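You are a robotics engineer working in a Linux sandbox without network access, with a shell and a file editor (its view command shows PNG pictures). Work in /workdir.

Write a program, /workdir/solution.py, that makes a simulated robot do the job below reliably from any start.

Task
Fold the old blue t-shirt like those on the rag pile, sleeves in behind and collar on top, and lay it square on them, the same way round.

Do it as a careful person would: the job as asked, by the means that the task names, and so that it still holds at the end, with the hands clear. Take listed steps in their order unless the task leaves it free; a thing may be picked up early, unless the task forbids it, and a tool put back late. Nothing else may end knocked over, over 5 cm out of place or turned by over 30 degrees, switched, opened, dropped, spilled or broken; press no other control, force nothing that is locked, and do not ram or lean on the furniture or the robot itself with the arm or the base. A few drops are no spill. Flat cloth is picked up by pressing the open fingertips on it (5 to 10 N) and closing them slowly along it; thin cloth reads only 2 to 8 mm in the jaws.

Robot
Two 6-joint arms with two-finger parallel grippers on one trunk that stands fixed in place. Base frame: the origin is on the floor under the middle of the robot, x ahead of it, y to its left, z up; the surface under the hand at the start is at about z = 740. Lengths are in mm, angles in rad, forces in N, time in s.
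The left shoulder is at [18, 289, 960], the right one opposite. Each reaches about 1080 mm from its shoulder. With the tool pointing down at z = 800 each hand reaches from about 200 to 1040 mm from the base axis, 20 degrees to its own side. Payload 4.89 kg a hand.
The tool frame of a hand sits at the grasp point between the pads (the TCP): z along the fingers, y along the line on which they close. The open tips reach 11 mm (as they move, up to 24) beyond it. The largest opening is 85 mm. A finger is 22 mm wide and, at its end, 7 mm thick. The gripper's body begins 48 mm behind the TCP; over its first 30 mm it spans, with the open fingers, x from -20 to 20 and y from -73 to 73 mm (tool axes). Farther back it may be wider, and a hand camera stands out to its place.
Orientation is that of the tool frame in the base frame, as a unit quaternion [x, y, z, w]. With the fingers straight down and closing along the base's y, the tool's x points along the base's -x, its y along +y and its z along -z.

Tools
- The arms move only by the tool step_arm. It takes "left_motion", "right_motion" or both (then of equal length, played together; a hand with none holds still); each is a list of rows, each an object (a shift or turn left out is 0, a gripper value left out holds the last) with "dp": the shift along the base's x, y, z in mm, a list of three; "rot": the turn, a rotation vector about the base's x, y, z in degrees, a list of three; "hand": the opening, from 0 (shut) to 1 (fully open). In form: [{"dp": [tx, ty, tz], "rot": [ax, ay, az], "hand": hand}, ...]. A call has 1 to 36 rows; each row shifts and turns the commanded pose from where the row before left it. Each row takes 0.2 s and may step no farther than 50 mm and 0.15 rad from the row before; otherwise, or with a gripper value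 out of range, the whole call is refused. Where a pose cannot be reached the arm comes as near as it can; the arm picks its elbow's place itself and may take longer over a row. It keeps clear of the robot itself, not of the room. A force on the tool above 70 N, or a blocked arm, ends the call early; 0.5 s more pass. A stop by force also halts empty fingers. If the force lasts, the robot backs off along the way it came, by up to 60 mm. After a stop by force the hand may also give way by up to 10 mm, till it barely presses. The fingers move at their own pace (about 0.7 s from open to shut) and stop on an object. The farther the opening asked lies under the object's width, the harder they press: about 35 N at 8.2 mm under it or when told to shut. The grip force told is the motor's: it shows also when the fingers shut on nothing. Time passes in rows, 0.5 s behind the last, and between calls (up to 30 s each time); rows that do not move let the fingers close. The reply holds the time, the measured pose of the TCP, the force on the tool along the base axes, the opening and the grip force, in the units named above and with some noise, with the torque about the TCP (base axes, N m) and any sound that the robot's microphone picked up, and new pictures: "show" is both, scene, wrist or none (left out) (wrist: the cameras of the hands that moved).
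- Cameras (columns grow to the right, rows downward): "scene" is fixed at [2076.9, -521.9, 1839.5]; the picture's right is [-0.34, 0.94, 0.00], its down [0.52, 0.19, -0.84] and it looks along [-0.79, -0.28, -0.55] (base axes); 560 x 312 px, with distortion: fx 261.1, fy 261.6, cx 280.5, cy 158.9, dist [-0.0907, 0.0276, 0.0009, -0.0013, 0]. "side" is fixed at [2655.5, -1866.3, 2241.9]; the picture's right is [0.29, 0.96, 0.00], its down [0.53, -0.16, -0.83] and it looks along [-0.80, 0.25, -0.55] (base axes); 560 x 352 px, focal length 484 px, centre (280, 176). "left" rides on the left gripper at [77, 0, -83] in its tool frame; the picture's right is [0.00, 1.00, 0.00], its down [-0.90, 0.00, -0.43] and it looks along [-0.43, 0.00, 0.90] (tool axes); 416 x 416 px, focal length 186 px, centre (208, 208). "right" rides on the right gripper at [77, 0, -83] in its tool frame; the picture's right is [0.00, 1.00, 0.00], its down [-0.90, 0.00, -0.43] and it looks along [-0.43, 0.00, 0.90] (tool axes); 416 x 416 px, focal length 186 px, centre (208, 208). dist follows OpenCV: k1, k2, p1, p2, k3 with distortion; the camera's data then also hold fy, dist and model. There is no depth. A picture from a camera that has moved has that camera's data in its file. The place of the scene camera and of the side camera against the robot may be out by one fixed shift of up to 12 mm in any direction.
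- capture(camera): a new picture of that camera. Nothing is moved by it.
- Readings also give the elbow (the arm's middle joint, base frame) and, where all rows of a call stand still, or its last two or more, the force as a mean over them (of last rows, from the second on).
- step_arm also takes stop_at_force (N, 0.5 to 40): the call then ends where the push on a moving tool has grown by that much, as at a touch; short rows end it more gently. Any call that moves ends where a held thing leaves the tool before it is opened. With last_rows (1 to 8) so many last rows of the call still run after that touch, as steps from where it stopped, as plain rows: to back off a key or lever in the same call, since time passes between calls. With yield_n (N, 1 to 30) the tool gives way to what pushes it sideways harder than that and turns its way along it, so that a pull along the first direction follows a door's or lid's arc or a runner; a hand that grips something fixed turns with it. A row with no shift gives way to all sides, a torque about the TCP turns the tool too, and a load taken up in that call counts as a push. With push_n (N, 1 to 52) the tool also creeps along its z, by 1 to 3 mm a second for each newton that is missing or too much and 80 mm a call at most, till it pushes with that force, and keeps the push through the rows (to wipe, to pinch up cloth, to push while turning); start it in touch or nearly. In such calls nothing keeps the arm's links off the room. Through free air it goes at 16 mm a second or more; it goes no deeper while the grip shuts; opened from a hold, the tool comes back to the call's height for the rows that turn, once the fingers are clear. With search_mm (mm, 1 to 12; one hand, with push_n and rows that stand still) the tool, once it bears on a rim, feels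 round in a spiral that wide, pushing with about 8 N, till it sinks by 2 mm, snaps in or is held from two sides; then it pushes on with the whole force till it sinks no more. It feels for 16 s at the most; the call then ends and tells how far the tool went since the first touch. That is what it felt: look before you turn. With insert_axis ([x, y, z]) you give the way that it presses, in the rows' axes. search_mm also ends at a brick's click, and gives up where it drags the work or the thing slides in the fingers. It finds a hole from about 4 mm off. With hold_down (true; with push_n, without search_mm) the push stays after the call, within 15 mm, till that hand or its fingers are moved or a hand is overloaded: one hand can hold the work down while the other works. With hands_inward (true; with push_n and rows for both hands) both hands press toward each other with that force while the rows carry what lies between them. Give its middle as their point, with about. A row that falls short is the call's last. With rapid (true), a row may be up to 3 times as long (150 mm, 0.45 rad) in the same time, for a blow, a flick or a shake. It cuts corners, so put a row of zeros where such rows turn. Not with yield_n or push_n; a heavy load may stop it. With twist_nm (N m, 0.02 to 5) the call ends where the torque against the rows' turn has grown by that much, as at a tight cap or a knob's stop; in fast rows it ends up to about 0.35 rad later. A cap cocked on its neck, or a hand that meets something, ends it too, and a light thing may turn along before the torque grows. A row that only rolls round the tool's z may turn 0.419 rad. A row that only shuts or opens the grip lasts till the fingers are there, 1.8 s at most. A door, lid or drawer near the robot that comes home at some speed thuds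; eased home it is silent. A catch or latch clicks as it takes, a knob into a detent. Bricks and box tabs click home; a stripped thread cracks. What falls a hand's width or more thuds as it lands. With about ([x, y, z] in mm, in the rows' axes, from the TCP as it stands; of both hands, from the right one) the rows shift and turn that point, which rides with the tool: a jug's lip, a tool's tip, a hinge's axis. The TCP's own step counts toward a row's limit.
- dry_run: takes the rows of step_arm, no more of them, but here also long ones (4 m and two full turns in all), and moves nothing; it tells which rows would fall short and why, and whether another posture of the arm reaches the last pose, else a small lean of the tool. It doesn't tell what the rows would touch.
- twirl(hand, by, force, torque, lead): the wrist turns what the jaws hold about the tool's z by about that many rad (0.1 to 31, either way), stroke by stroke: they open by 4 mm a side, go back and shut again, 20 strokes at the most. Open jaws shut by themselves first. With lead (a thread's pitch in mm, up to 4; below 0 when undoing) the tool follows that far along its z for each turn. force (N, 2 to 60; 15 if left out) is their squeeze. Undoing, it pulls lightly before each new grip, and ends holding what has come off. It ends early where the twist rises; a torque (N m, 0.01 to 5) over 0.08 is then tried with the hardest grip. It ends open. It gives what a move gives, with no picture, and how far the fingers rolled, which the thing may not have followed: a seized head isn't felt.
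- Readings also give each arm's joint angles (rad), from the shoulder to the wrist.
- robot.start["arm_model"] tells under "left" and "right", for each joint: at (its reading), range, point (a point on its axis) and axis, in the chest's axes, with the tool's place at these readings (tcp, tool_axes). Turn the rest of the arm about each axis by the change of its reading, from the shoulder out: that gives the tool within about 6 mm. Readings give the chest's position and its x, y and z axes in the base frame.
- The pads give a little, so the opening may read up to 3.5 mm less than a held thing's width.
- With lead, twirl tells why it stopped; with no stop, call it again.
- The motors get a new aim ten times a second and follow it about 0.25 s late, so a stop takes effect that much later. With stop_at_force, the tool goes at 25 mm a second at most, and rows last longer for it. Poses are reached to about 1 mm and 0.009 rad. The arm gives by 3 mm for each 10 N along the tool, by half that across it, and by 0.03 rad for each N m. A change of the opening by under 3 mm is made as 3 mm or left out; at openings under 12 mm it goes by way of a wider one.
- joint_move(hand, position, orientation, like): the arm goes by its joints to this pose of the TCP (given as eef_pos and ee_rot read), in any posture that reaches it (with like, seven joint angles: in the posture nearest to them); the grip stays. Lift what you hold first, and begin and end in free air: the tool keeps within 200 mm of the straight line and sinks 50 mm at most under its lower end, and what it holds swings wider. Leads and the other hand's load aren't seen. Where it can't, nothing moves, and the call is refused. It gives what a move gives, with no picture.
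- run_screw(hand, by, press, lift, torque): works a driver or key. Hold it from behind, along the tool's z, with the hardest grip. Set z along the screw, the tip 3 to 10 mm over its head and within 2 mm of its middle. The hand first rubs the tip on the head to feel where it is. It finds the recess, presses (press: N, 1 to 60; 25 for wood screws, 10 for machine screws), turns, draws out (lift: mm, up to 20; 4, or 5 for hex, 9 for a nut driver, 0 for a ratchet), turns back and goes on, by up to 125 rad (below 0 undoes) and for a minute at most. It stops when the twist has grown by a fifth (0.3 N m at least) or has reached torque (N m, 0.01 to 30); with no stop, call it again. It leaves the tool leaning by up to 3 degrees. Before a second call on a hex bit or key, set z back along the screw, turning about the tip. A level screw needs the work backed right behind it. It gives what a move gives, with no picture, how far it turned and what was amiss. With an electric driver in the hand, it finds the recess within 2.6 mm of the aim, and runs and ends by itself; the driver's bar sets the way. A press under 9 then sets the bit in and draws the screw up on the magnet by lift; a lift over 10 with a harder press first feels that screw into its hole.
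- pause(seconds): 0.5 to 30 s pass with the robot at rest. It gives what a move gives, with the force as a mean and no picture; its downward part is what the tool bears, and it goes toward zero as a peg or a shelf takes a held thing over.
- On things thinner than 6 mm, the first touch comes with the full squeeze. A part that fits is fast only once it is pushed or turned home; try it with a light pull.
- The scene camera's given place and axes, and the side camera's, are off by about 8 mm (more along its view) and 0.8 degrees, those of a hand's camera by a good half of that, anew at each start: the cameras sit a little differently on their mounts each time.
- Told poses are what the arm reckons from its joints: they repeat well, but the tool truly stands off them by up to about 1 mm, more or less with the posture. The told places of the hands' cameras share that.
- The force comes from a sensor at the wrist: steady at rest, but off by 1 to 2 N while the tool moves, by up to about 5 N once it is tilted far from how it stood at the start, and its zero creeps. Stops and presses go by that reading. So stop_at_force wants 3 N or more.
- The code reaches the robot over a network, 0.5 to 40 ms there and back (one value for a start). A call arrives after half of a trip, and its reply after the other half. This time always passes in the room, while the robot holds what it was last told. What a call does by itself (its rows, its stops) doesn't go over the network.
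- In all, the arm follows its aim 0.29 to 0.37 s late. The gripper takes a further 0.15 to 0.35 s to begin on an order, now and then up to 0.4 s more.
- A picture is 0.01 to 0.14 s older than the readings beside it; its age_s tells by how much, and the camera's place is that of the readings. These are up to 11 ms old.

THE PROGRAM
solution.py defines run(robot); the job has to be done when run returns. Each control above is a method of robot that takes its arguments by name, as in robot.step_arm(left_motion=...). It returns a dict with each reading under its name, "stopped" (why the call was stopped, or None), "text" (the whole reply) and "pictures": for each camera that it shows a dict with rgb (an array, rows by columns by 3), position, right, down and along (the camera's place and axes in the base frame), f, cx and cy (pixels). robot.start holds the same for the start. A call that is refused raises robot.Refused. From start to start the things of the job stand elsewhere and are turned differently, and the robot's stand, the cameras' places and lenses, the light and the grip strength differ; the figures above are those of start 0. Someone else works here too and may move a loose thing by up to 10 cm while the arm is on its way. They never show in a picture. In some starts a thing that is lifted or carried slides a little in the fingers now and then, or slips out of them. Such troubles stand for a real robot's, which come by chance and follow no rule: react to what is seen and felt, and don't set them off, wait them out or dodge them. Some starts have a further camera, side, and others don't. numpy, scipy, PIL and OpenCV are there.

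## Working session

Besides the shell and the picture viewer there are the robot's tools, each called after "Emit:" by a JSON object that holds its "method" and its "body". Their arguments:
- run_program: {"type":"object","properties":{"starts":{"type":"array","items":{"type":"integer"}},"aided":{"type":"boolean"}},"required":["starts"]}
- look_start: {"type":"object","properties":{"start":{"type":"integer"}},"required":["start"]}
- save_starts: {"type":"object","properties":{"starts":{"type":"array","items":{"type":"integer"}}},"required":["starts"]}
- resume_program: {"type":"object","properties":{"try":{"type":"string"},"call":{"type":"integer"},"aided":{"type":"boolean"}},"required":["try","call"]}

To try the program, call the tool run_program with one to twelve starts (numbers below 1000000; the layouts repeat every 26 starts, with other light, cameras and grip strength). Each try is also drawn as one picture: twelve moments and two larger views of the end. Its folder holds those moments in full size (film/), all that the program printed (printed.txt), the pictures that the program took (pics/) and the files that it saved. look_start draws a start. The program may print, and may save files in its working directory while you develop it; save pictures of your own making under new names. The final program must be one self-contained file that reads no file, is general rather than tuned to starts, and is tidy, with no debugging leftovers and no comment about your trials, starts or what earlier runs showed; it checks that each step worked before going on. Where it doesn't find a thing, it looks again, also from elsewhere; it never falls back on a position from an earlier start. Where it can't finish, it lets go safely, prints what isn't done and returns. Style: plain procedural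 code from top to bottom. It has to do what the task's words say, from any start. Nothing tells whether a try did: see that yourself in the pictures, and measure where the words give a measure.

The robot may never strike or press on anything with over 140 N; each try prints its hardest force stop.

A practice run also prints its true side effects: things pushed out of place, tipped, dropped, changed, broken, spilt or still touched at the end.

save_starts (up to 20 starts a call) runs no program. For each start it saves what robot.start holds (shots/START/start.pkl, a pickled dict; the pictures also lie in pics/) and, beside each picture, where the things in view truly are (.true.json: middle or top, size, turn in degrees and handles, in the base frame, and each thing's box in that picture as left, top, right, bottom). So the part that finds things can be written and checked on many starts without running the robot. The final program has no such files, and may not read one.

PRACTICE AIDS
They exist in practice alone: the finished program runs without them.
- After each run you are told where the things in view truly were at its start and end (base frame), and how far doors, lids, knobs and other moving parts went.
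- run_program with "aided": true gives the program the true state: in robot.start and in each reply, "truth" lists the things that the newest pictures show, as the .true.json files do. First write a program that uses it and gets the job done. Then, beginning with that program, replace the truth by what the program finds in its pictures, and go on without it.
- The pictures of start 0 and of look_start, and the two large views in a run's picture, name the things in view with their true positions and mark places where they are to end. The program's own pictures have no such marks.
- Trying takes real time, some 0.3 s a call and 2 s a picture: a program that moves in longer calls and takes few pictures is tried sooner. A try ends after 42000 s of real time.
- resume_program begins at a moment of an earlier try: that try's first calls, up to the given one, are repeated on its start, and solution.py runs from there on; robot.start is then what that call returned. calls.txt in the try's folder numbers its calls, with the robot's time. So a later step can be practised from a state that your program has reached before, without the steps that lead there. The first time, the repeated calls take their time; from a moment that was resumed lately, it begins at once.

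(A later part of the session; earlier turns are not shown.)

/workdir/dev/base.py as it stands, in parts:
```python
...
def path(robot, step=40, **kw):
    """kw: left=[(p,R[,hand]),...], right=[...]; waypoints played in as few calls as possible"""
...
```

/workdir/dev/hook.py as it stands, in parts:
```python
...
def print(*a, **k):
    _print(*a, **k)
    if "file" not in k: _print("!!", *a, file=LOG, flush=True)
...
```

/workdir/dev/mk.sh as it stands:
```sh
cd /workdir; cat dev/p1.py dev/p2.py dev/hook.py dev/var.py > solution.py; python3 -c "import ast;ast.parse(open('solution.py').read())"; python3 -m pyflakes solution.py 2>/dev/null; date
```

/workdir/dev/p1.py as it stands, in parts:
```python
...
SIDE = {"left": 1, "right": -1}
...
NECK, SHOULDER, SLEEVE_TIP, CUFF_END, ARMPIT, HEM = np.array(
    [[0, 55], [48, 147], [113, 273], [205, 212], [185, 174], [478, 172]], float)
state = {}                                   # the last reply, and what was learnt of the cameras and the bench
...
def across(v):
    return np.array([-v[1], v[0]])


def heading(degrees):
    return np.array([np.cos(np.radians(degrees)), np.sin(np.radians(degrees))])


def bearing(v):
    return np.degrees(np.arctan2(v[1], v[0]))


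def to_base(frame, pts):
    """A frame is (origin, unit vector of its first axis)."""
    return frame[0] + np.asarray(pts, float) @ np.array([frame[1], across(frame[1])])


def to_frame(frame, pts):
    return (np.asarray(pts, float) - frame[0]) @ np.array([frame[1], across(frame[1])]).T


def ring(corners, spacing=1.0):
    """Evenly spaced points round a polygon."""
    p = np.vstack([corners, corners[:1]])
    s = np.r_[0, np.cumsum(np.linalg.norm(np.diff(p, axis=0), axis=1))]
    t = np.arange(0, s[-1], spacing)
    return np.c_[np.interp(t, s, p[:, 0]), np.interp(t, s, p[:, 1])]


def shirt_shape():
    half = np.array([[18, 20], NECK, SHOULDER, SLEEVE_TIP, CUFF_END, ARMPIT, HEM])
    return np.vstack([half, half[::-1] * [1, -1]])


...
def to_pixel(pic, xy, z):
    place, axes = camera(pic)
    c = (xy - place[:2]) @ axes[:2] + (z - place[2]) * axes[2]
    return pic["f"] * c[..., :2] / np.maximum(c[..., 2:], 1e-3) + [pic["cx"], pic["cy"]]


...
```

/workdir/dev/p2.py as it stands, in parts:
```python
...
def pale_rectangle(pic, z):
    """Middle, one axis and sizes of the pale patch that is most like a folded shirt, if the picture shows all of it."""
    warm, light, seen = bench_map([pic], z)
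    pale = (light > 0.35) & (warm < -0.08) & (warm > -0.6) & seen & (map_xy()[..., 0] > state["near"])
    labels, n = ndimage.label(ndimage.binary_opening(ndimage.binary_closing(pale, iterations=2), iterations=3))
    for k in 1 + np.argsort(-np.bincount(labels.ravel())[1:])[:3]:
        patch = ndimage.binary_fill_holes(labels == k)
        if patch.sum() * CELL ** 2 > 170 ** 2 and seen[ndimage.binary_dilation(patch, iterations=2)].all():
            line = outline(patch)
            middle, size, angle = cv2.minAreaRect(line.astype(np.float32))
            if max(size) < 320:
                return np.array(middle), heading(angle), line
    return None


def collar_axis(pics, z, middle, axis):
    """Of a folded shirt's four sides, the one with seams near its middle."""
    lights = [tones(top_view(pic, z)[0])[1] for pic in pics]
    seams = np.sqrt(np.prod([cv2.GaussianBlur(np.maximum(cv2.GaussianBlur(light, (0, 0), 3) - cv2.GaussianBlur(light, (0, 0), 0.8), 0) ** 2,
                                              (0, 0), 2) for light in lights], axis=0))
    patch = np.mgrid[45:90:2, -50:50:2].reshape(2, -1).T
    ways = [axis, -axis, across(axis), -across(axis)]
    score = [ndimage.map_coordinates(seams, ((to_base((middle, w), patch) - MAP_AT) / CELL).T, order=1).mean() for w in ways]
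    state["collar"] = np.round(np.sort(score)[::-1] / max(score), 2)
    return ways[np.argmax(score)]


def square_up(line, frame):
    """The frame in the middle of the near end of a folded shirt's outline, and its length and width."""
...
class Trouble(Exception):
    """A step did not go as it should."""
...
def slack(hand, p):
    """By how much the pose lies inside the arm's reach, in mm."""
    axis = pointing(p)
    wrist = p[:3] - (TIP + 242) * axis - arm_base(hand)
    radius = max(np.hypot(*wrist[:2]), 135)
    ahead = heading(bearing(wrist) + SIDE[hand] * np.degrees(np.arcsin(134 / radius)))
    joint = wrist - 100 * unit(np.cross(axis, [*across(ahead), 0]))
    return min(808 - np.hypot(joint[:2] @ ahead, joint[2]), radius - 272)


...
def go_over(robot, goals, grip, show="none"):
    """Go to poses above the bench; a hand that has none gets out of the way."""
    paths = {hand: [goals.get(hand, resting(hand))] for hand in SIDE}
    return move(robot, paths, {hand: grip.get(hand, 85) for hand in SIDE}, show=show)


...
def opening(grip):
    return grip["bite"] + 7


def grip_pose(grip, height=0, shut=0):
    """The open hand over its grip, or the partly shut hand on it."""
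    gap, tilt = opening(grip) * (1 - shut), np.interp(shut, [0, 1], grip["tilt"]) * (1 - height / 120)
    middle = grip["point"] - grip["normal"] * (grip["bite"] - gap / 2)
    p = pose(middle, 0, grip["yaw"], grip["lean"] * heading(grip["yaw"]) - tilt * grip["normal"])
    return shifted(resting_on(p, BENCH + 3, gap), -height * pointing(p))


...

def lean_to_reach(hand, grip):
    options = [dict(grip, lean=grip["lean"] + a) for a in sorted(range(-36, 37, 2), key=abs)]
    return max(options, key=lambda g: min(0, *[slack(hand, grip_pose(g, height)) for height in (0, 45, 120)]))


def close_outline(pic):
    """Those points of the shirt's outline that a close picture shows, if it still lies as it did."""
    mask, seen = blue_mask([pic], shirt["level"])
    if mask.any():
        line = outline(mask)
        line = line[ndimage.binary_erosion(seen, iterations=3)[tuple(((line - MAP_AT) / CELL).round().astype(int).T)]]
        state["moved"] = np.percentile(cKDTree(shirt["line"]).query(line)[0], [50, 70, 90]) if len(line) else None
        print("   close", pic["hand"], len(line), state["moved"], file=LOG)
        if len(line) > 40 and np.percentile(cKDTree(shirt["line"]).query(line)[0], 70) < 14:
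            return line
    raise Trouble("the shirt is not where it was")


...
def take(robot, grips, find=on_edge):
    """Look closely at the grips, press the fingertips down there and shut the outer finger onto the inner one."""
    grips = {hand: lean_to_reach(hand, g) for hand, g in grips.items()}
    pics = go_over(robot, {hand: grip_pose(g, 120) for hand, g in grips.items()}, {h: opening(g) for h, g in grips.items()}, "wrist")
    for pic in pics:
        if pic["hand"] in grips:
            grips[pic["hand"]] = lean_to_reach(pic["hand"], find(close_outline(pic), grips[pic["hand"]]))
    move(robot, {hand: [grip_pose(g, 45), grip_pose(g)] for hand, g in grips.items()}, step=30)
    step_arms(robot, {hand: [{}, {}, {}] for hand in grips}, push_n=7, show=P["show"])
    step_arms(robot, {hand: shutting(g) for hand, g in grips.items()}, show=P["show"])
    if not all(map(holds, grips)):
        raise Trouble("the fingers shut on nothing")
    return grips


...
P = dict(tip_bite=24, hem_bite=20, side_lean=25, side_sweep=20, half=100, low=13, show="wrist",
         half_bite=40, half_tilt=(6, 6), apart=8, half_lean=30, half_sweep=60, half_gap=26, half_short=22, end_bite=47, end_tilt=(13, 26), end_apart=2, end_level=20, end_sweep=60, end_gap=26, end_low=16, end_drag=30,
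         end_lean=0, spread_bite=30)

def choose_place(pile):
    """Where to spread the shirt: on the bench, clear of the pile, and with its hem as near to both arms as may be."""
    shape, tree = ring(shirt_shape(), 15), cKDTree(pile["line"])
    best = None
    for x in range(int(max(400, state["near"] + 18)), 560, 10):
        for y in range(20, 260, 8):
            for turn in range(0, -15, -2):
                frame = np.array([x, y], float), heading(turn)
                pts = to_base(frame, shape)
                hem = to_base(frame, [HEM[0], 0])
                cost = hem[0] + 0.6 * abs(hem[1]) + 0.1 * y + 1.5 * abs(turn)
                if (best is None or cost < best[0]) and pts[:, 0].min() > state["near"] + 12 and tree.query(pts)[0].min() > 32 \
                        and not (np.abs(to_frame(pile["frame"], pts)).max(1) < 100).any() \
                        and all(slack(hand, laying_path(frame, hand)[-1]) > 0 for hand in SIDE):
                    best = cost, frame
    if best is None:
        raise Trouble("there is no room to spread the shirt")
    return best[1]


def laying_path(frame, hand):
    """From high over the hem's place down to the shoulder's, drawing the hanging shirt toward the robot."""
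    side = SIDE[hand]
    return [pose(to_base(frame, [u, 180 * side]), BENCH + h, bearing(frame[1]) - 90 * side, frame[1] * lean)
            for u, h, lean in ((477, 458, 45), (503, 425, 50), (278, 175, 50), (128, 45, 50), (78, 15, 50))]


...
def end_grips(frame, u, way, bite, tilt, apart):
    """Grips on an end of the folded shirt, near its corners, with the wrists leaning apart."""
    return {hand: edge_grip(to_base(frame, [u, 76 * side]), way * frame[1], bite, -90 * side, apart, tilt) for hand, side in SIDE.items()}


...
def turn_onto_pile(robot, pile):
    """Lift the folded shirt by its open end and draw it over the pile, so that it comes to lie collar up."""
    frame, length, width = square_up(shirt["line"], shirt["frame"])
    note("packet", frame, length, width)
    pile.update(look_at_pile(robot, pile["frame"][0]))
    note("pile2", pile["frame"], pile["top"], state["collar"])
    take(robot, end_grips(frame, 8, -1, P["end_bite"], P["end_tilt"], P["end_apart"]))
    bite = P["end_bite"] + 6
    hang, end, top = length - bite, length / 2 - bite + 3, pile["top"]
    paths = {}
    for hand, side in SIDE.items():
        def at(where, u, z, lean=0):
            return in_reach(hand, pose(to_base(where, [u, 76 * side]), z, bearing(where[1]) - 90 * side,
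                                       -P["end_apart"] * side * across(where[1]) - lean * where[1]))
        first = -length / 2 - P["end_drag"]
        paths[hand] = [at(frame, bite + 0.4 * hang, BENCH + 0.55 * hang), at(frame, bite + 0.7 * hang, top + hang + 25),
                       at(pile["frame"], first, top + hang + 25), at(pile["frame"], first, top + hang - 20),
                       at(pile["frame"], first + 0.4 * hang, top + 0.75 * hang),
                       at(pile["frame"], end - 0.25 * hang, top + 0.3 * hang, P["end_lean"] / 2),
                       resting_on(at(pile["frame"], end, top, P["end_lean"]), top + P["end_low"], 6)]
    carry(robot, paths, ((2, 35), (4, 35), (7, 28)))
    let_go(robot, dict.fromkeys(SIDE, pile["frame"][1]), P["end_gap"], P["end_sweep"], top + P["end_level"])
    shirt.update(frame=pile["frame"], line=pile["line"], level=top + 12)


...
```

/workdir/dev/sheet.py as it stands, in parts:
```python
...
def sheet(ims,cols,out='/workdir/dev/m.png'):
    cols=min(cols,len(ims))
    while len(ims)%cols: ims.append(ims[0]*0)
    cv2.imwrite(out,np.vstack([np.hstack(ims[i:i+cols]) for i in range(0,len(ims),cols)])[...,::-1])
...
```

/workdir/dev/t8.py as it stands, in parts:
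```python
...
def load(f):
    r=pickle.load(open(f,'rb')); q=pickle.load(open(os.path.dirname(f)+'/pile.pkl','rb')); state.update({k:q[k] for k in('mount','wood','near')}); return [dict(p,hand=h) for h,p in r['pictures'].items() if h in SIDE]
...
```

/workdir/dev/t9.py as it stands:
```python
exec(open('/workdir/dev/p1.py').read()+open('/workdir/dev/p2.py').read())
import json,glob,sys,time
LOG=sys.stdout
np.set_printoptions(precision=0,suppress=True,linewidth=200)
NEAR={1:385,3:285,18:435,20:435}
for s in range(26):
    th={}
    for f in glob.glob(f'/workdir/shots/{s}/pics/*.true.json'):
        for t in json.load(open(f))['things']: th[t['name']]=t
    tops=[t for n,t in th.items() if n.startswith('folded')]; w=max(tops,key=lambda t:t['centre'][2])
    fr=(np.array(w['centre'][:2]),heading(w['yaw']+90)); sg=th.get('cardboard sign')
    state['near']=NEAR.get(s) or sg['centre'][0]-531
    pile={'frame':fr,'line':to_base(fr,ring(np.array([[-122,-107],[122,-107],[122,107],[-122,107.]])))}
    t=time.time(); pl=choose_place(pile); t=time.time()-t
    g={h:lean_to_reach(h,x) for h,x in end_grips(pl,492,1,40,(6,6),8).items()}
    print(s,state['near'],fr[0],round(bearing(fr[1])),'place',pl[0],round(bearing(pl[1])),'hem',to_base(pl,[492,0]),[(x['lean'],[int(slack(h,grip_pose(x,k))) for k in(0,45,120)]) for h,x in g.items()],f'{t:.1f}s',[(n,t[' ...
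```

View /workdir/dev/m.png

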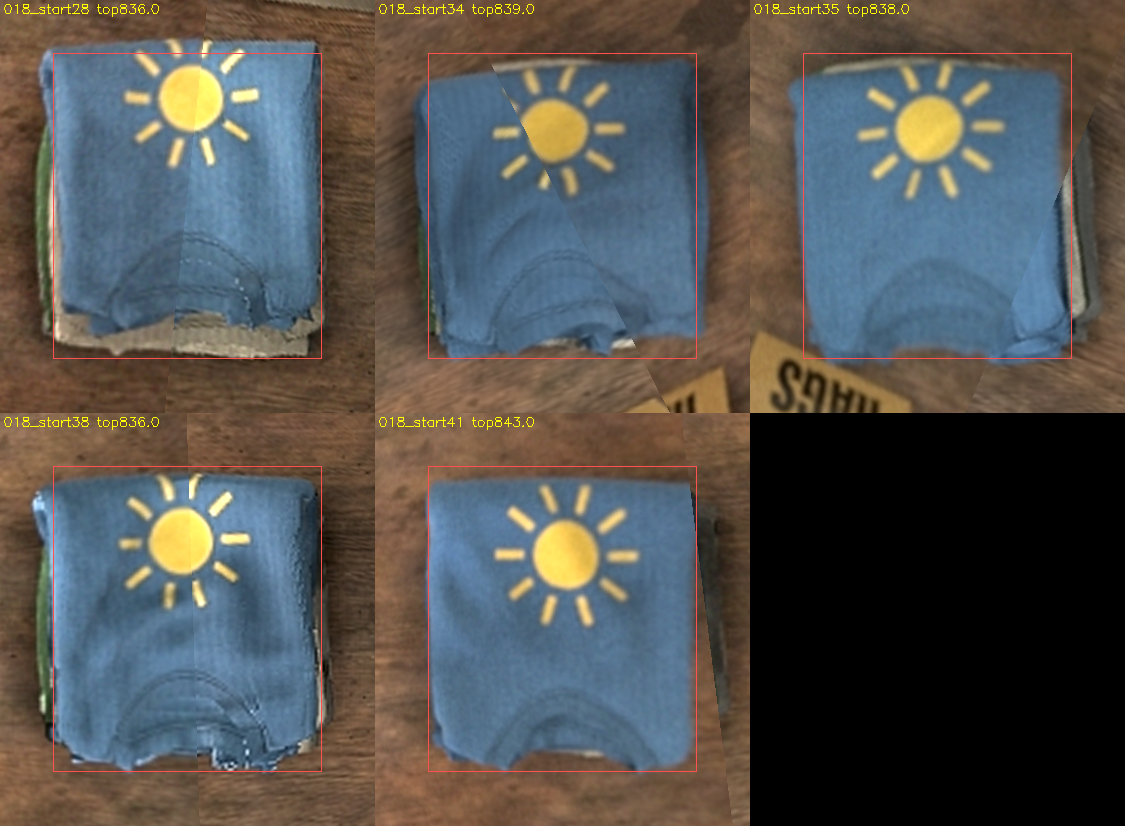

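```bash
cd /workdir && cp dev/p2.py dev/p2_018.py && python3 - <<'E'
s=open('dev/p2.py').read()
a=s.index('def choose_place(pile):'); b=s.index('def laying_path')
s=s[:a]+'''def choose_place(pile):
    """Where to spread the shirt: on the bench, clear of the pile, and with its hem as well in reach as may be."""
    shape, tree = ring(shirt_shape(), 15), cKDTree(pile["line"])

    def has_room(frame):
        pts = to_base(frame, shape)
        return pts[:, 0].min() > state["near"] + 12 and tree.query(pts)[0].min() > 32 \\
            and np.abs(to_frame(pile["frame"], pts)).max(1).min() > 100 \\
            and all(slack(hand, laying_path(frame, hand)[-1]) > 0 for hand in SIDE)

    def ease(frame):
        grips = end_grips(frame, HEM[0] + 14, 1, P["half_bite"], P["half_tilt"], 20)
        return min(slack(hand, grip_pose(grip)) for hand, grip in grips.items()) - abs(bearing(frame[1]))

    spots = sorted(np.mgrid[400:560:4.0, 20:300:4.0].reshape(2, -1).T, key=lambda spot: spot @ [2, 1])
    places = [next(filter(has_room, ((spot, heading(turn)) for spot in spots)), None) for turn in range(0, -15, -2)]
    if not any(places):
        raise Trouble("there is no room to spread the shirt")
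    return max(filter(None, places), key=ease)


'''+s[b:]
a=s.index('def lean_to_reach'); b=s.index('def close_outline')
s=s[:a]+'''def within_reach(hand, grip):
    """The grip with as little more lean, and less tilt, as the arm's reach demands."""
    changes = sorted(((lean, less) for lean in range(-36, 37, 2) for less in (0, 3)), key=lambda c: abs(c[0] - grip["lean"]) + 4 * c[1])
    options = [dict(grip, lean=lean, tilt=np.maximum(np.subtract(grip["tilt"], less), 0)) for lean, less in changes]
    return max(options, key=lambda g: min(0, *[slack(hand, grip_pose(g, height)) for height in (0, 45, 120)]))


'''+s[b:]
s=s.replace('''    grips = {hand: lean_to_reach(hand, g) for hand, g in grips.items()}
    pics = go_over(robot, {hand: grip_pose(g, 120) for hand, g in grips.items()}, {h: opening(g) for h, g in grips.items()}, "wrist")
    for pic in pics:
        if pic["hand"] in grips:
            grips[pic["hand"]] = lean_to_reach(pic["hand"], find(close_outline(pic), grips[pic["hand"]]))
''','''    pics = go_over(robot, {hand: grip_pose(within_reach(hand, g), 120) for hand, g in grips.items()},
                   {hand: opening(g) for hand, g in grips.items()}, "wrist")
    pics = {pic["hand"]: pic for pic in pics}
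    grips = {hand: within_reach(hand, find(close_outline(pics[hand]), g)) for hand, g in grips.items()}
    print("   grips", [(g["lean"], g["tilt"], g["point"]) for g in grips.values()], file=LOG)
''')
s=s.replace("return min(808 - ","return min(810 - ")
s=s.replace("end_drag=30,","end_drag=18, end_under=10, end_more=6,")
s=s.replace("length / 2 - bite + 3,",'length / 2 - bite + P["end_more"],').replace("top + hang - 20)",'top + hang - P["end_under"])')
open('dev/p2.py','w').write(s)
E
sed -i 's/lean_to_reach/within_reach/; s/x\[.lean.\],\[int/x["lean"],x["tilt"][0],[int/' dev/t9.py; sed -i 's/,f.{t:.1f}s.,.*$/,round(t,1))/' dev/t9.py; python3 dev/t9.py
```

```text
0 285.0 [ 599. -401.] 2 place [400.  20.] 0 hem [892.  20.] [(8, np.int64(6), [27, 32, 44]), (8, np.int64(6), [13, 19, 31])] 0.0
1 385 [ 614. -366.] -18 place [400.  72.] -4 hem [891.  38.] [(8, np.int64(6), [25, 31, 42]), (8, np.int64(6), [15, 21, 33])] 0.1
2 235.0 [ 455. -304.] 7 place [416. 128.] -8 hem [903.  60.] [(8, np.int64(6), [12, 16, 27]), (8, np.int64(6), [3, 9, 21])] 0.4
3 285 [ 530. -405.] -4 place [400.  20.] 0 hem [892.  20.] [(8, np.int64(6), [27, 32, 44]), (8, np.int64(6), [13, 19, 31])] 0.0
4 284.0 [ 534. -420.] 1 place [400.  20.] 0 hem [892.  20.] [(8, np.int64(6), [27, 32, 44]), (8, np.int64(6), [13, 19, 31])] 0.0
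5 285.0 [ 538. -470.] 26 place [400.  20.] 0 hem [892.  20.] [(8, np.int64(6), [27, 32, 44]), (8, np.int64(6), [13, 19, 31])] 0.0
6 335.0 [ 649. -359.] -6 place [400.  56.] -2 hem [892.  39.] [(8, np.int64(6), [29, 34, 46]), (8, np.int64(6), [10, 16, 28])] 0.0
7 435.0 [ 636. -308.] 10 place [452. 100.] -6 hem [941.  49.] [(22, np.int64(3), [0, 3, 6]), (24, np.int64(6), [1, 13, 35])] 0.1
8 334.0 [ 628. -234.] -27 place [412. 204.] -14 hem [889.  85.] [(8, np.int64(6), [20, 24, 33]), (8, np.int64(6), [15, 22, 33])] 1.3
9 385.0 [ 689. -432.] 25 place [400.  20.] 0 hem [892.  20.] [(8, np.int64(6), [27, 32, 44]), (8, np.int64(6), [13, 19, 31])] 0.0
10 285.0 [ 504. -361.] 15 place [400.  60.] -4 hem [891.  26.] [(8, np.int64(6), [22, 27, 38]), (8, np.int64(6), [20, 26, 38])] 0.0
11 385.0 [ 651. -440.] 19 place [400.  20.] 0 hem [892.  20.] [(8, np.int64(6), [27, 32, 44]), (8, np.int64(6), [13, 19, 31])] 0.0
12 335.0 [ 600. -328.] 0 place [404.  88.] -4 hem [895.  54.] [(8, np.int64(6), [26, 31, 42]), (8, np.int64(6), [5, 11, 24])] 0.1
13 285.0 [ 508. -431.] 18 place [400.  20.] 0 hem [892.  20.] [(8, np.int64(6), [27, 32, 44]), (8, np.int64(6), [13, 19, 31])] 0.0
14 285.0 [ 459. -425.] 9 place [400.  20.] 0 hem [892.  20.] [(8, np.int64(6), [27, 32, 44]), (8, np.int64(6), [13, 19, 31])] 0.0
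15 334.0 [ 603. -465.] -5 place [400.  20.] 0 hem [892.  20.] [(8, np.int64(6), [27, 32, 44]), (8, np.int64(6), [13, 19, 31])] 0.0
16 285.0 [ 495. -410.] -12 place [400.  20.] 0 hem [892.  20.] [(8, np.int64(6), [27, 32, 44]), (8, np.int64(6), [13, 19, 31])] 0.0
17 334.0 [ 616. -338.] -20 place [408. 100.] -6 hem [897.  49.] [(8, np.int64(6), [18, 23, 34]), (8, np.int64(6), [9, 15, 27])] 0.2
18 435 [ 684. -291.] 16 place [452.  96.] -4 hem [943.  62.] [(12, np.int64(3), [0, 2, 4]), (30, np.int64(6), [0, 13, 37])] 0.2
19 385.0 [ 584. -423.] -14 place [400.  20.] 0 hem [892.  20.] [(8, np.int64(6), [27, 32, 44]), (8, np.int64(6), [13, 19, 31])] 0.0
20 435 [ 620. -331.] -5 place [452.  92.] -4 hem [943.  58.] [(14, np.int64(3), [1, 3, 5]), (30, np.int64(6), [1, 14, 38])] 0.1
21 285.0 [ 576. -355.] 24 place [400.  44.] -2 hem [892.  27.] [(8, np.int64(6), [25, 31, 42]), (8, np.int64(6), [15, 21, 33])] 0.0
22 285.0 [ 560. -294.] -8 place [420. 140.] -8 hem [907.  72.] [(8, np.int64(6), [11, 16, 26]), (12, np.int64(6), [4, 12, 27])] 0.4
23 335.0 [ 644. -357.] 2 place [400.  52.] -2 hem [892.  35.] [(8, np.int64(6), [28, 33, 44]), (8, np.int64(6), [12, 18, 30])] 0.0
24 284.0 [ 490. -416.] -8 place [400.  20.] 0 hem [892.  20.] [(8, np.int64(6), [27, 32, 44]), (8, np.int64(6), [13, 19, 31])] 0.0
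25 335.0 [ 554. -395.] -5 place [400.  24.] -2 hem [892.   7.] [(8, np.int64(6), [19, 24, 36]), (8, np.int64(6), [22, 28, 40])] 0.0
```

```bash
cd /workdir && cat > dev/t11.py <<'E'
import sys,pickle,glob
exec(open('/workdir/dev/p1.py').read()+open('/workdir/dev/p2.py').read())
sys.path.insert(0,'/workdir/dev')
from sheet import sheet
np.set_printoptions(precision=2,suppress=True,linewidth=200)
ims=[]
for d in sorted(glob.glob('/workdir/runs/%s_*'%sys.argv[1])):
    q=pickle.load(open(d+'/pile.pkl','rb')); state.update({k:q[k] for k in('mount','wood','near')})
    ns=[int(l.split()[0]) for l in open(d+'/log.txt') if l.split()[0].isdigit() and 'look_at_pile' in l]
    for k in range(0,len(ns),2):
        pics=[dict(pickle.load(open(f'{d}/c{n:03d}.pkl','rb'))['pictures']['right'],hand='right') for n in ns[k:k+2]]
        z=790; middle,axis,line=pale_rectangle(pics[1],z)
        w=collar_axis(pics,z,middle,axis); fr,L,W=square_up(line,(middle,w))
        print(d[-8:],state['collar'],round(bearing(w),1),round(L),round(W))
        if k==0:
            xy=to_base((middle,w),np.moveaxis(np.mgrid[-135:135:1.3,-135:135:1.3],0,-1)); row=[]
            for p in pics:
                u,v=np.moveaxis(to_pixel(p,xy,z).astype('f4'),-1,0); row.append(cv2.remap(p['rgb'],u,v,cv2.INTER_CUBIC))
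            ims.append(np.vstack(row))
sheet(ims,6)
E
python3 dev/t11.py 018
```

```text
_start28 [1.   0.55 0.19 0.09] 7.0 240 208
_start28 [1.   0.3  0.18 0.06] 7.3 237 206Traceback (most recent call last):
  File "/workdir/dev/t11.py", line 12, in <module>
    z=790; middle,axis,line=pale_rectangle(pics[1],z)
           ^^^^^^^^^^^^^^^^
TypeError: cannot unpack non-iterable NoneType object
```

View /workdir/dev/m.png

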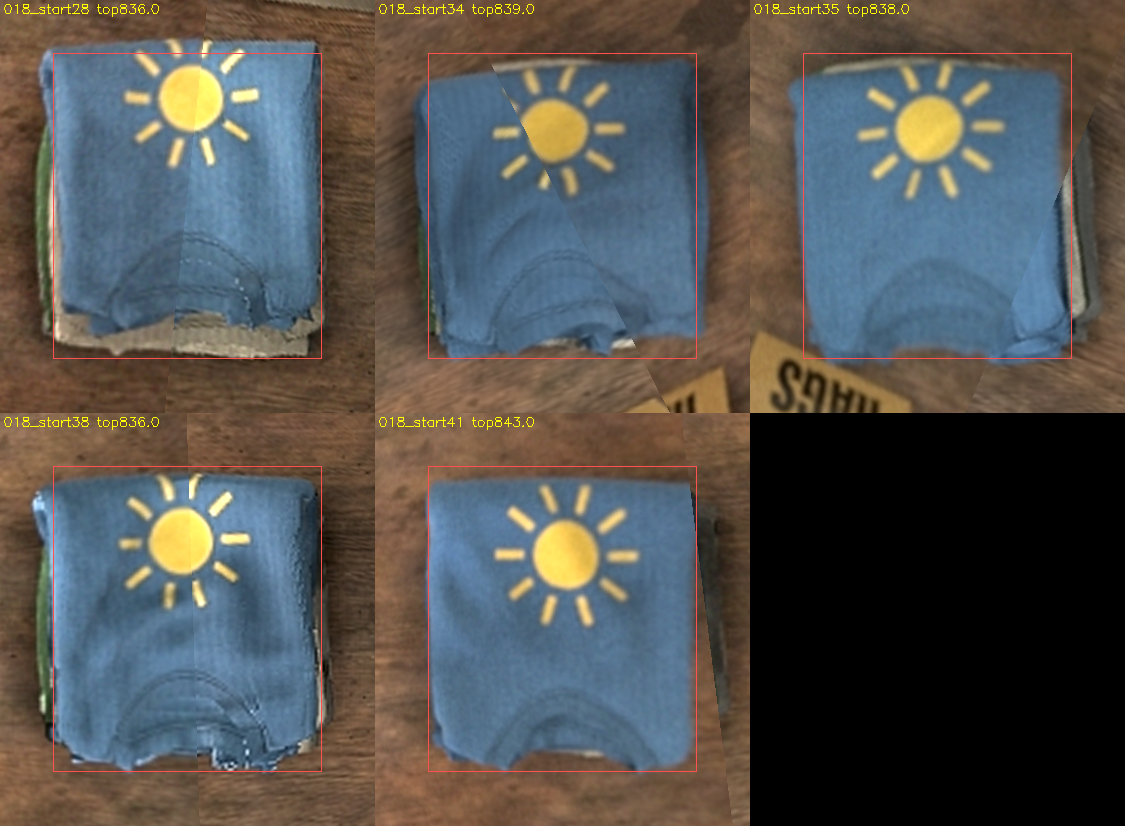

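```bash
cd /workdir && sed -i 's/        z=790; middle,axis,line=pale_rectangle(pics\[1\],z)/        z=790\n        if any(pale_rectangle(p,zz) is None for p in pics for zz in (770,790,810)): print("  skip"); continue\n        middle,axis,line=pale_rectangle(pics[1],z)/; s/if k==0:/if k<len(ns)-2 or len(ns)==2:/' dev/t11.py && python3 dev/t11.py 018
```

```text
_start28 [1.   0.55 0.19 0.09] 7.0 240 208
_start28 [1.   0.3  0.18 0.06] 7.3 237 206
  skip
  skip
_start34 [1.   0.1  0.09 0.07] -26.6 236 204
_start34 [1.   0.11 0.09 0.07] -27.9 239 206
  skip
_start35 [1.   0.15 0.09 0.07] 26.5 239 208
_start35 [1.   0.12 0.09 0.08] 25.1 237 206
_start38 [1.   0.36 0.19 0.06] 0.0 238 206
_start38 [1.   0.39 0.23 0.06] 0.0 237 206
  skip
_start41 [1.   0.15 0.1  0.06] -4.9 238 206
_start41 [1.   0.17 0.14 0.05] -4.8 239 206
_start46 [1.   0.16 0.11 0.09] -4.7 237 205
```

View /workdir/dev/m.png

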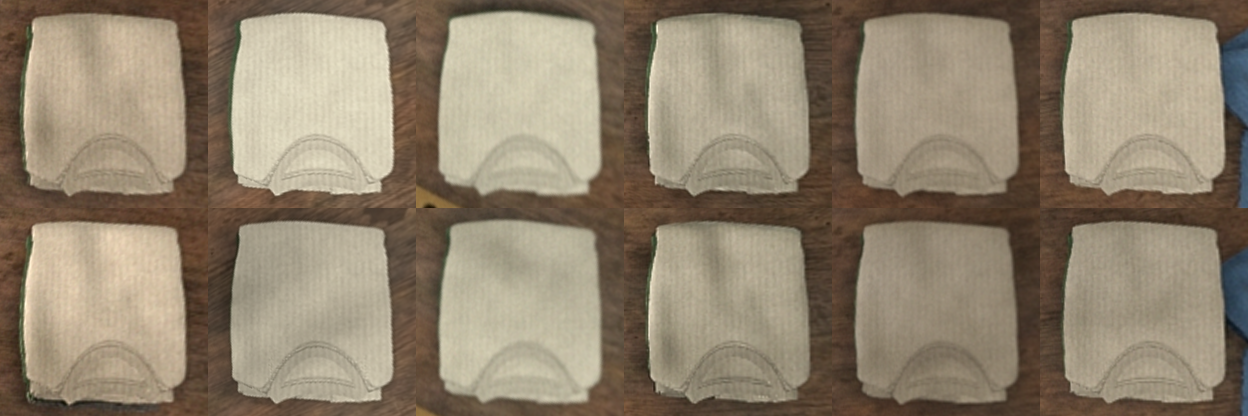

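```bash
cd /workdir && python3 - <<'E'
s=open('dev/p2.py').read()
s=s.replace('"""Middle, one axis and sizes of the pale patch that is most like a folded shirt, if the picture shows all of it."""','"""Middle, long axis and outline of the pale patch that is like a folded shirt, if the picture shows all of it."""')
s=s.replace("return np.array(middle), heading(angle), line","return np.array(middle), heading(angle + 90 * (size[1] > size[0])), line")
s=s.replace('''    """Of a folded shirt's four sides, the one with seams near its middle."""''','''    """The way to that end of a folded shirt which has seams near its middle."""''')
s=s.replace("ways = [axis, -axis, across(axis), -across(axis)]","ways = [axis, -axis]")
open('dev/p2.py','w').write(s)
E
python3 dev/t11.py 018 | grep -v skip; cat > dev/var.py <<'E'
def variant(s): return {}
E
sh dev/mk.sh
```

```text
_start28 [1.   0.19] 7.0 240 208
_start28 [1.   0.18] 7.3 237 206
_start34 [1.   0.09] -26.6 236 204
_start34 [1.   0.09] -27.9 239 206
_start35 [1.   0.15] 26.5 239 208
_start35 [1.   0.12] 25.1 237 206
_start38 [1.   0.19] 0.0 238 206
_start38 [1.   0.23] 0.0 237 206
_start41 [1.  0.1] -4.9 238 206
_start41 [1.   0.14] -4.8 239 206
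_start46 [1.   0.11] -4.7 237 205
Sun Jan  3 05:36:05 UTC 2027
```

Emit:
{"method": "run_program", "body": {"starts": [33,44,72,54,27,37], "aided": true}}

```text
start 33: the program ran to its end; ended at 183 s after 74 calls; force stops 0; side effects: none; picture: runs/019_start33/film.png
truly, at the start (base frame, mm): blue t-shirt middle [639.0, -31.0, 753.0], its own corners (two of the hem, then the upper outer ends) [[576.0, 94.0, 742.0], [600.0, -77.0, 741.0], [774.0, -153.0, 741.0], [649.0, 198.0, 742.0]], the middle of its top edge [780.0, 33.0, 758.0], 44% lying open; folded white t-shirt middle [635.0, -308.0, 792.0], turned -80.0 degrees; folded green t-shirt middle [642.0, -309.0, 771.0], turned -78.0 degrees; folded grey t-shirt middle [647.0, -302.0, 750.0], turned -81.0 degrees; cardboard sign middle [966.0, -385.0, 772.0], turned -90.0 degrees
truly, at the end (base frame, mm): blue t-shirt middle [623.0, -310.0, 814.0], its own corners (two of the hem, then the upper outer ends) [[728.0, -239.0, 817.0], [739.0, -342.0, 818.0], [641.0, -268.0, 807.0], [614.0, -314.0, 811.0]], the middle of its top edge [725.0, -297.0, 810.0], 29% lying open; folded white t-shirt middle [637.0, -308.0, 792.0], turned -79.0 degrees; folded green t-shirt middle [643.0, -308.0, 771.0], turned -79.0 degrees; folded grey t-shirt middle [646.0, -302.0, 750.0], turned -81.0 degrees
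While folding the left side in: the fingers shut on nothing.

start 44: the program ran to its end; ended at 171 s after 68 calls; force stops 0; side effects: none; picture: runs/019_start44/film.png
truly, at the start (base frame, mm): blue t-shirt middle [689.0, 72.0, 753.0], its own corners (two of the hem, then the upper outer ends) [[584.0, 165.0, 742.0], [670.0, 15.0, 741.0], [860.0, 8.0, 741.0], [615.0, 289.0, 742.0]], the middle of its top edge [797.0, 183.0, 758.0], 44% lying open; folded white t-shirt middle [684.0, -291.0, 792.0], turned -74.0 degrees; folded green t-shirt middle [691.0, -292.0, 771.0], turned -73.0 degrees; folded grey t-shirt middle [695.0, -283.0, 750.0], turned -75.0 degrees; cardboard sign middle [966.0, -335.0, 772.0], turned -90.0 degrees
truly, at the end (base frame, mm): blue t-shirt middle [693.0, -291.0, 814.0], its own corners (two of the hem, then the upper outer ends) [[798.0, -204.0, 821.0], [813.0, -311.0, 809.0], [686.0, -247.0, 811.0], [734.0, -330.0, 815.0]], the middle of its top edge [795.0, -258.0, 810.0], 28% lying open; folded white t-shirt middle [684.0, -291.0, 792.0], turned -74.0 degrees; folded green t-shirt middle [691.0, -292.0, 771.0], turned -73.0 degrees; folded grey t-shirt middle [695.0, -283.0, 750.0], turned -75.0 degrees

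start 72: the program ran to its end; ended at 193 s after 74 calls; force stops 0; side effects: none; picture: runs/019_start72/film.png
truly, at the start (base frame, mm): blue t-shirt middle [652.0, -83.0, 753.0], its own corners (two of the hem, then the upper outer ends) [[575.0, 34.0, 742.0], [618.0, -133.0, 741.0], [800.0, -189.0, 741.0], [637.0, 145.0, 742.0]], the middle of its top edge [785.0, -4.0, 758.0], 44% lying open; folded white t-shirt middle [619.0, -331.0, 792.0], turned -95.0 degrees; folded green t-shirt middle [621.0, -340.0, 771.0], turned -93.0 degrees; folded grey t-shirt middle [627.0, -337.0, 750.0], turned -96.0 degrees; cardboard sign middle [965.0, -435.0, 772.0], turned -90.0 degrees
truly, at the end (base frame, mm): blue t-shirt middle [649.0, -332.0, 813.0], its own corners (two of the hem, then the upper outer ends) [[771.0, -311.0, 806.0], [758.0, -399.0, 805.0], [679.0, -285.0, 815.0], [657.0, -386.0, 816.0]], the middle of its top edge [752.0, -362.0, 800.0], 26% lying open; folded white t-shirt middle [612.0, -323.0, 792.0], turned -103.0 degrees; folded green t-shirt middle [631.0, -351.0, 771.0], turned -88.0 degrees; folded grey t-shirt middle [632.0, -346.0, 750.0], turned -91.0 degrees
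While folding the right sleeve in: the fingers shut on nothing.

start 54: the program ran to its end; ended at 153 s after 60 calls; force stops 3, the hardest at 81 N; side effects: none; picture: runs/019_start54/film.png
truly, at the start (base frame, mm): blue t-shirt middle [493.0, 92.0, 753.0], its own corners (two of the hem, then the upper outer ends) [[387.0, 183.0, 742.0], [475.0, 35.0, 741.0], [665.0, 32.0, 741.0], [414.0, 307.0, 742.0]], the middle of its top edge [598.0, 205.0, 758.0], 44% lying open; folded white t-shirt middle [455.0, -304.0, 792.0], turned -83.0 degrees; cardboard sign middle [766.0, -285.0, 772.0], turned -90.0 degrees; folded green t-shirt middle [461.0, -305.0, 771.0], turned -81.0 degrees; folded grey t-shirt middle [466.0, -299.0, 750.0], turned -84.0 degrees; knee pad middle [800.0, 605.0, 775.0], turned -82.0 degrees
truly, at the end (base frame, mm): blue t-shirt middle [653.0, 96.0, 748.0], its own corners (two of the hem, then the upper outer ends) [[866.0, 119.0, 764.0], [887.0, 15.0, 758.0], [543.0, 150.0, 770.0], [575.0, 120.0, 755.0]], the middle of its top edge [456.0, 118.0, 742.0], 53% lying open
While folding the shirt in half: a move was stopped: stopped in row 5 (right hand): the force on the tool passed its limit at 70 N (the readings are from after the stop); the commanded pose is now the measured one.
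While folding the shirt in half: a move was stopped: stopped in row 5 (right hand): the force on the tool passed its limit at 70 N (the readings are from after the stop); the commanded pose is now the measured one.
While folding the shirt in half: a move was stopped: stopped in row 5 (right hand): the force on the tool passed its limit at 81 N (the readings are from after the stop); the commanded pose is now the measured one.
The shirt is not folded and on the pile: folding the shirt in half did not work.

start 27: the program ran to its end; ended at 169 s after 68 calls; force stops 0; side effects: none; picture: runs/019_start27/film.png
truly, at the start (base frame, mm): blue t-shirt middle [675.0, 16.0, 753.0], its own corners (two of the hem, then the upper outer ends) [[580.0, 119.0, 742.0], [649.0, -39.0, 741.0], [838.0, -65.0, 741.0], [622.0, 239.0, 742.0]], the middle of its top edge [793.0, 116.0, 758.0], 44% lying open; folded white t-shirt middle [614.0, -366.0, 792.0], turned -108.0 degrees; folded green t-shirt middle [614.0, -377.0, 771.0], turned -107.0 degrees; folded grey t-shirt middle [621.0, -371.0, 750.0], turned -109.0 degrees; cardboard sign middle [916.0, -385.0, 772.0], turned -90.0 degrees
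truly, at the end (base frame, mm): blue t-shirt middle [608.0, -365.0, 814.0], its own corners (two of the hem, then the upper outer ends) [[743.0, -348.0, 820.0], [702.0, -447.0, 815.0], [628.0, -323.0, 813.0], [613.0, -415.0, 818.0]], the middle of its top edge [703.0, -397.0, 826.0], 28% lying open; folded white t-shirt middle [614.0, -366.0, 792.0], turned -108.0 degrees; folded green t-shirt middle [614.0, -377.0, 771.0], turned -107.0 degrees; folded grey t-shirt middle [621.0, -371.0, 750.0], turned -109.0 degrees

start 37: the program ran to its end; ended at 166 s after 68 calls; force stops 0; side effects: none; picture: runs/019_start37/film.png
truly, at the start (base frame, mm): blue t-shirt middle [654.0, -103.0, 753.0], its own corners (two of the hem, then the upper outer ends) [[608.0, 30.0, 742.0], [609.0, -143.0, 741.0], [772.0, -241.0, 741.0], [694.0, 123.0, 742.0]], the middle of its top edge [802.0, -57.0, 758.0], 44% lying open; folded white t-shirt middle [650.0, -440.0, 792.0], turned -71.0 degrees; folded green t-shirt middle [657.0, -443.0, 771.0], turned -70.0 degrees; folded grey t-shirt middle [660.0, -434.0, 750.0], turned -73.0 degrees; cardboard sign middle [916.0, -435.0, 772.0], turned -90.0 degrees
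truly, at the end (base frame, mm): blue t-shirt middle [655.0, -444.0, 814.0], its own corners (two of the hem, then the upper outer ends) [[752.0, -350.0, 821.0], [779.0, -447.0, 817.0], [648.0, -395.0, 816.0], [688.0, -487.0, 823.0]], the middle of its top edge [753.0, -402.0, 822.0], 28% lying open; folded white t-shirt middle [650.0, -440.0, 792.0], turned -71.0 degrees; folded green t-shirt middle [657.0, -443.0, 771.0], turned -70.0 degrees; folded grey t-shirt middle [660.0, -434.0, 750.0], turned -73.0 degrees
```

```bash
cd /workdir; python3 dev/stages.py 019 2.2; for s in 33 44 72 54 27 37; do echo == $s; grep -E '^(## (flat|strip|packet|final)|!!|Trace)|fold_half/carry|turn_onto_pile/carry' runs/019_start$s/log.txt | cut -c1-130 | sed 's/real=[0-9]* //; s/array//g' ; done
```

```text
== 33
## flat (([452.3,  82.8]), -5.0)
!! While folding the left side in: the fingers shut on nothing.
## strip (([462.4,  83.2]), -3.6) 480.0 217.66
58 fold_half/carry t=144.4 l[713, 146, 960] F-0.4 gap4.4 g40 r[705, -18, 962] F-1.0 gap4.8 g38 
59 fold_half/carry t=146.8 l[518, 159, 787] F-0.7 gap4.4 g40 r[510, -7, 788] F0.8 gap4.8 g38 
## packet (([466.5,  84.3]), -3.4) 242.39 218.85
69 turn_onto_pile/carry t=169.2 l[658, 150, 1032] F-0.6 gap4.1 g40 r[648, -4, 1034] F-0.6 gap5.9 g22 
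70 turn_onto_pile/carry t=172.8 l[484, -264, 1003] F-1.0 gap4.1 g40 r[515, -414, 1002] F-0.4 gap5.9 g22 
71 turn_onto_pile/carry t=175.9 l[692, -220, 841] F3.7 gap4.1 g40 r[724, -371, 841] F4.7 gap5.9 g23 
## final [-124.3 -107.8] [113.7 118.1] {'name': 'blue t-shirt', 'centre': [623.0, -310.0, 814.0], 'corners': [[501.0, -219.0, 808.
== 44
## flat (([451.7,  78. ]), -5.6)
## strip (([453.2,  87.8]), -7.1) 489.07 212.54
52 fold_half/carry t=131.7 l[709, 138, 966] F0.2 gap3.9 g33 r[693, -24, 968] F-0.2 gap3.2 g34 
53 fold_half/carry t=134.0 l[515, 162, 787] F0.5 gap3.9 g33 r[496, -1, 787] F0.6 gap3.2 g34 
## packet (([456.9,  88.9]), -7.8) 250.71 208.89
63 turn_onto_pile/carry t=157.5 l[657, 140, 1044] F-0.5 gap6.0 g28 r[637, -13, 1046] F-0.2 gap4.8 g37 
64 turn_onto_pile/carry t=161.2 l[526, -262, 1014] F0.3 gap6.0 g28 r[571, -408, 1013] F-0.3 gap4.8 g36 
65 turn_onto_pile/carry t=164.3 l[737, -197, 842] F4.2 gap6.4 g28 r[782, -344, 842] F2.9 gap5.3 g37 
## final [-105.7 -114. ] [138.  111.2] {'name': 'blue t-shirt', 'centre': [693.0, -291.0, 814.0], 'corners': [[568.0, -214.0, 826.
== 72
## flat (([456.5,  82.2]), -4.5)
!! While folding the right sleeve in: the fingers shut on nothing.
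## strip (([455.9,  84.3]), -4.5) 493.11 209.58
58 fold_half/carry t=149.0 l[708, 144, 964] F0.0 gap4.1 g44 r[704, -22, 970] F-0.1 gap3.2 g45 
59 fold_half/carry t=151.3 l[513, 160, 786] F1.0 gap4.1 g45 r[501, -7, 789] F-0.1 gap3.2 g45 
## packet (([457.2,  86.3]), -5.3) 252.22 207.38
69 turn_onto_pile/carry t=179.4 l[654, 146, 1036] F-0.3 gap6.7 g37 r[642, -8, 1038] F-0.3 gap6.4 g30 
70 turn_onto_pile/carry t=182.9 l[487, -218, 1008] F0.0 gap6.7 g37 r[455, -368, 1007] F0.2 gap6.4 g30 
71 turn_onto_pile/carry t=186.0 l[704, -262, 839] F8.2 gap7.2 g39 r[674, -414, 837] F11.2 gap6.7 g32 
## final [ -72.7 -107.2] [167.5 110.5] {'name': 'blue t-shirt', 'centre': [649.0, -332.0, 813.0], 'corners': [[533.0, -414.0, 818.
== 54
## flat (([418.9, 119.2]), -6.4)
## strip (([435.2, 123. ]), -8.0) 477.51 211.15
!! While folding the shirt in half: a move was stopped: stopped in row 5 (right hand): the force on the tool passed its limit at 7
## strip (([436. , 122.8]), -7.9) 476.61 211.08
!! While folding the shirt in half: a move was stopped: stopped in row 5 (right hand): the force on the tool passed its limit at 7
## strip (([434.8, 123. ]), -7.9) 476.97 210.54
!! While folding the shirt in half: a move was stopped: stopped in row 5 (right hand): the force on the tool passed its limit at 8
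!! The shirt is not folded and on the pile: folding the shirt in half did not work.
== 27
## flat (([399. ,  54.1]), -4.0)
## strip (([399.4,  72.4]), -7.1) 487.55 214.15
52 fold_half/carry t=129.6 l[655, 120, 960] F-0.3 gap4.0 g44 r[640, -37, 967] F0.0 gap5.7 g6 
53 fold_half/carry t=131.9 l[461, 144, 786] F1.6 gap4.0 g44 r[442, -13, 786] F0.0 gap5.7 g6 
## packet (([403.9,  72.4]), -7.4) 245.41 211.32
63 turn_onto_pile/carry t=155.3 l[600, 125, 1036] F0.2 gap6.3 g24 r[581, -29, 1035] F-1.0 gap6.3 g24 
64 turn_onto_pile/carry t=158.9 l[499, -252, 1006] F0.2 gap6.3 g24 r[455, -400, 1005] F-0.6 gap6.3 g24 
65 turn_onto_pile/carry t=162.0 l[701, -310, 842] F4.2 gap6.7 g25 r[661, -461, 840] F5.0 gap6.7 g27 
## final [-118.9 -112.6] [127.9 111. ] {'name': 'blue t-shirt', 'centre': [608.0, -365.0, 814.0], 'corners': [[478.0, -437.0, 822.
== 37
## flat (([404.6,  19.7]), -0.8)
## strip (([400.1,  17.9]), -0.7) 493.62 210.21
52 fold_half/carry t=128.0 l[654, 94, 966] F-1.3 gap4.1 g36 r[652, -65, 966] F-0.6 gap4.3 g22 
53 fold_half/carry t=130.3 l[453, 96, 788] F-1.2 gap4.1 g36 r[451, -61, 787] F-1.9 gap4.3 g22 
## packet (([407.9,  20.1]), -1.7) 247.31 206.33
63 turn_onto_pile/carry t=153.2 l[600, 92, 1038] F-1.2 gap7.1 g16 r[595, -63, 1038] F0.1 gap7.6 g31 
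64 turn_onto_pile/carry t=157.2 l[489, -412, 1007] F-1.6 gap7.1 g15 r[543, -561, 1008] F-0.2 gap7.6 g32 
65 turn_onto_pile/carry t=160.3 l[692, -338, 845] F0.8 gap7.6 g17 r[748, -487, 842] F5.0 gap7.6 g33 
## final [-105.5 -115.7] [133.5 109.7] {'name': 'blue t-shirt', 'centre': [655.0, -444.0, 814.0], 'corners': [[523.0, -384.0, 812.
```

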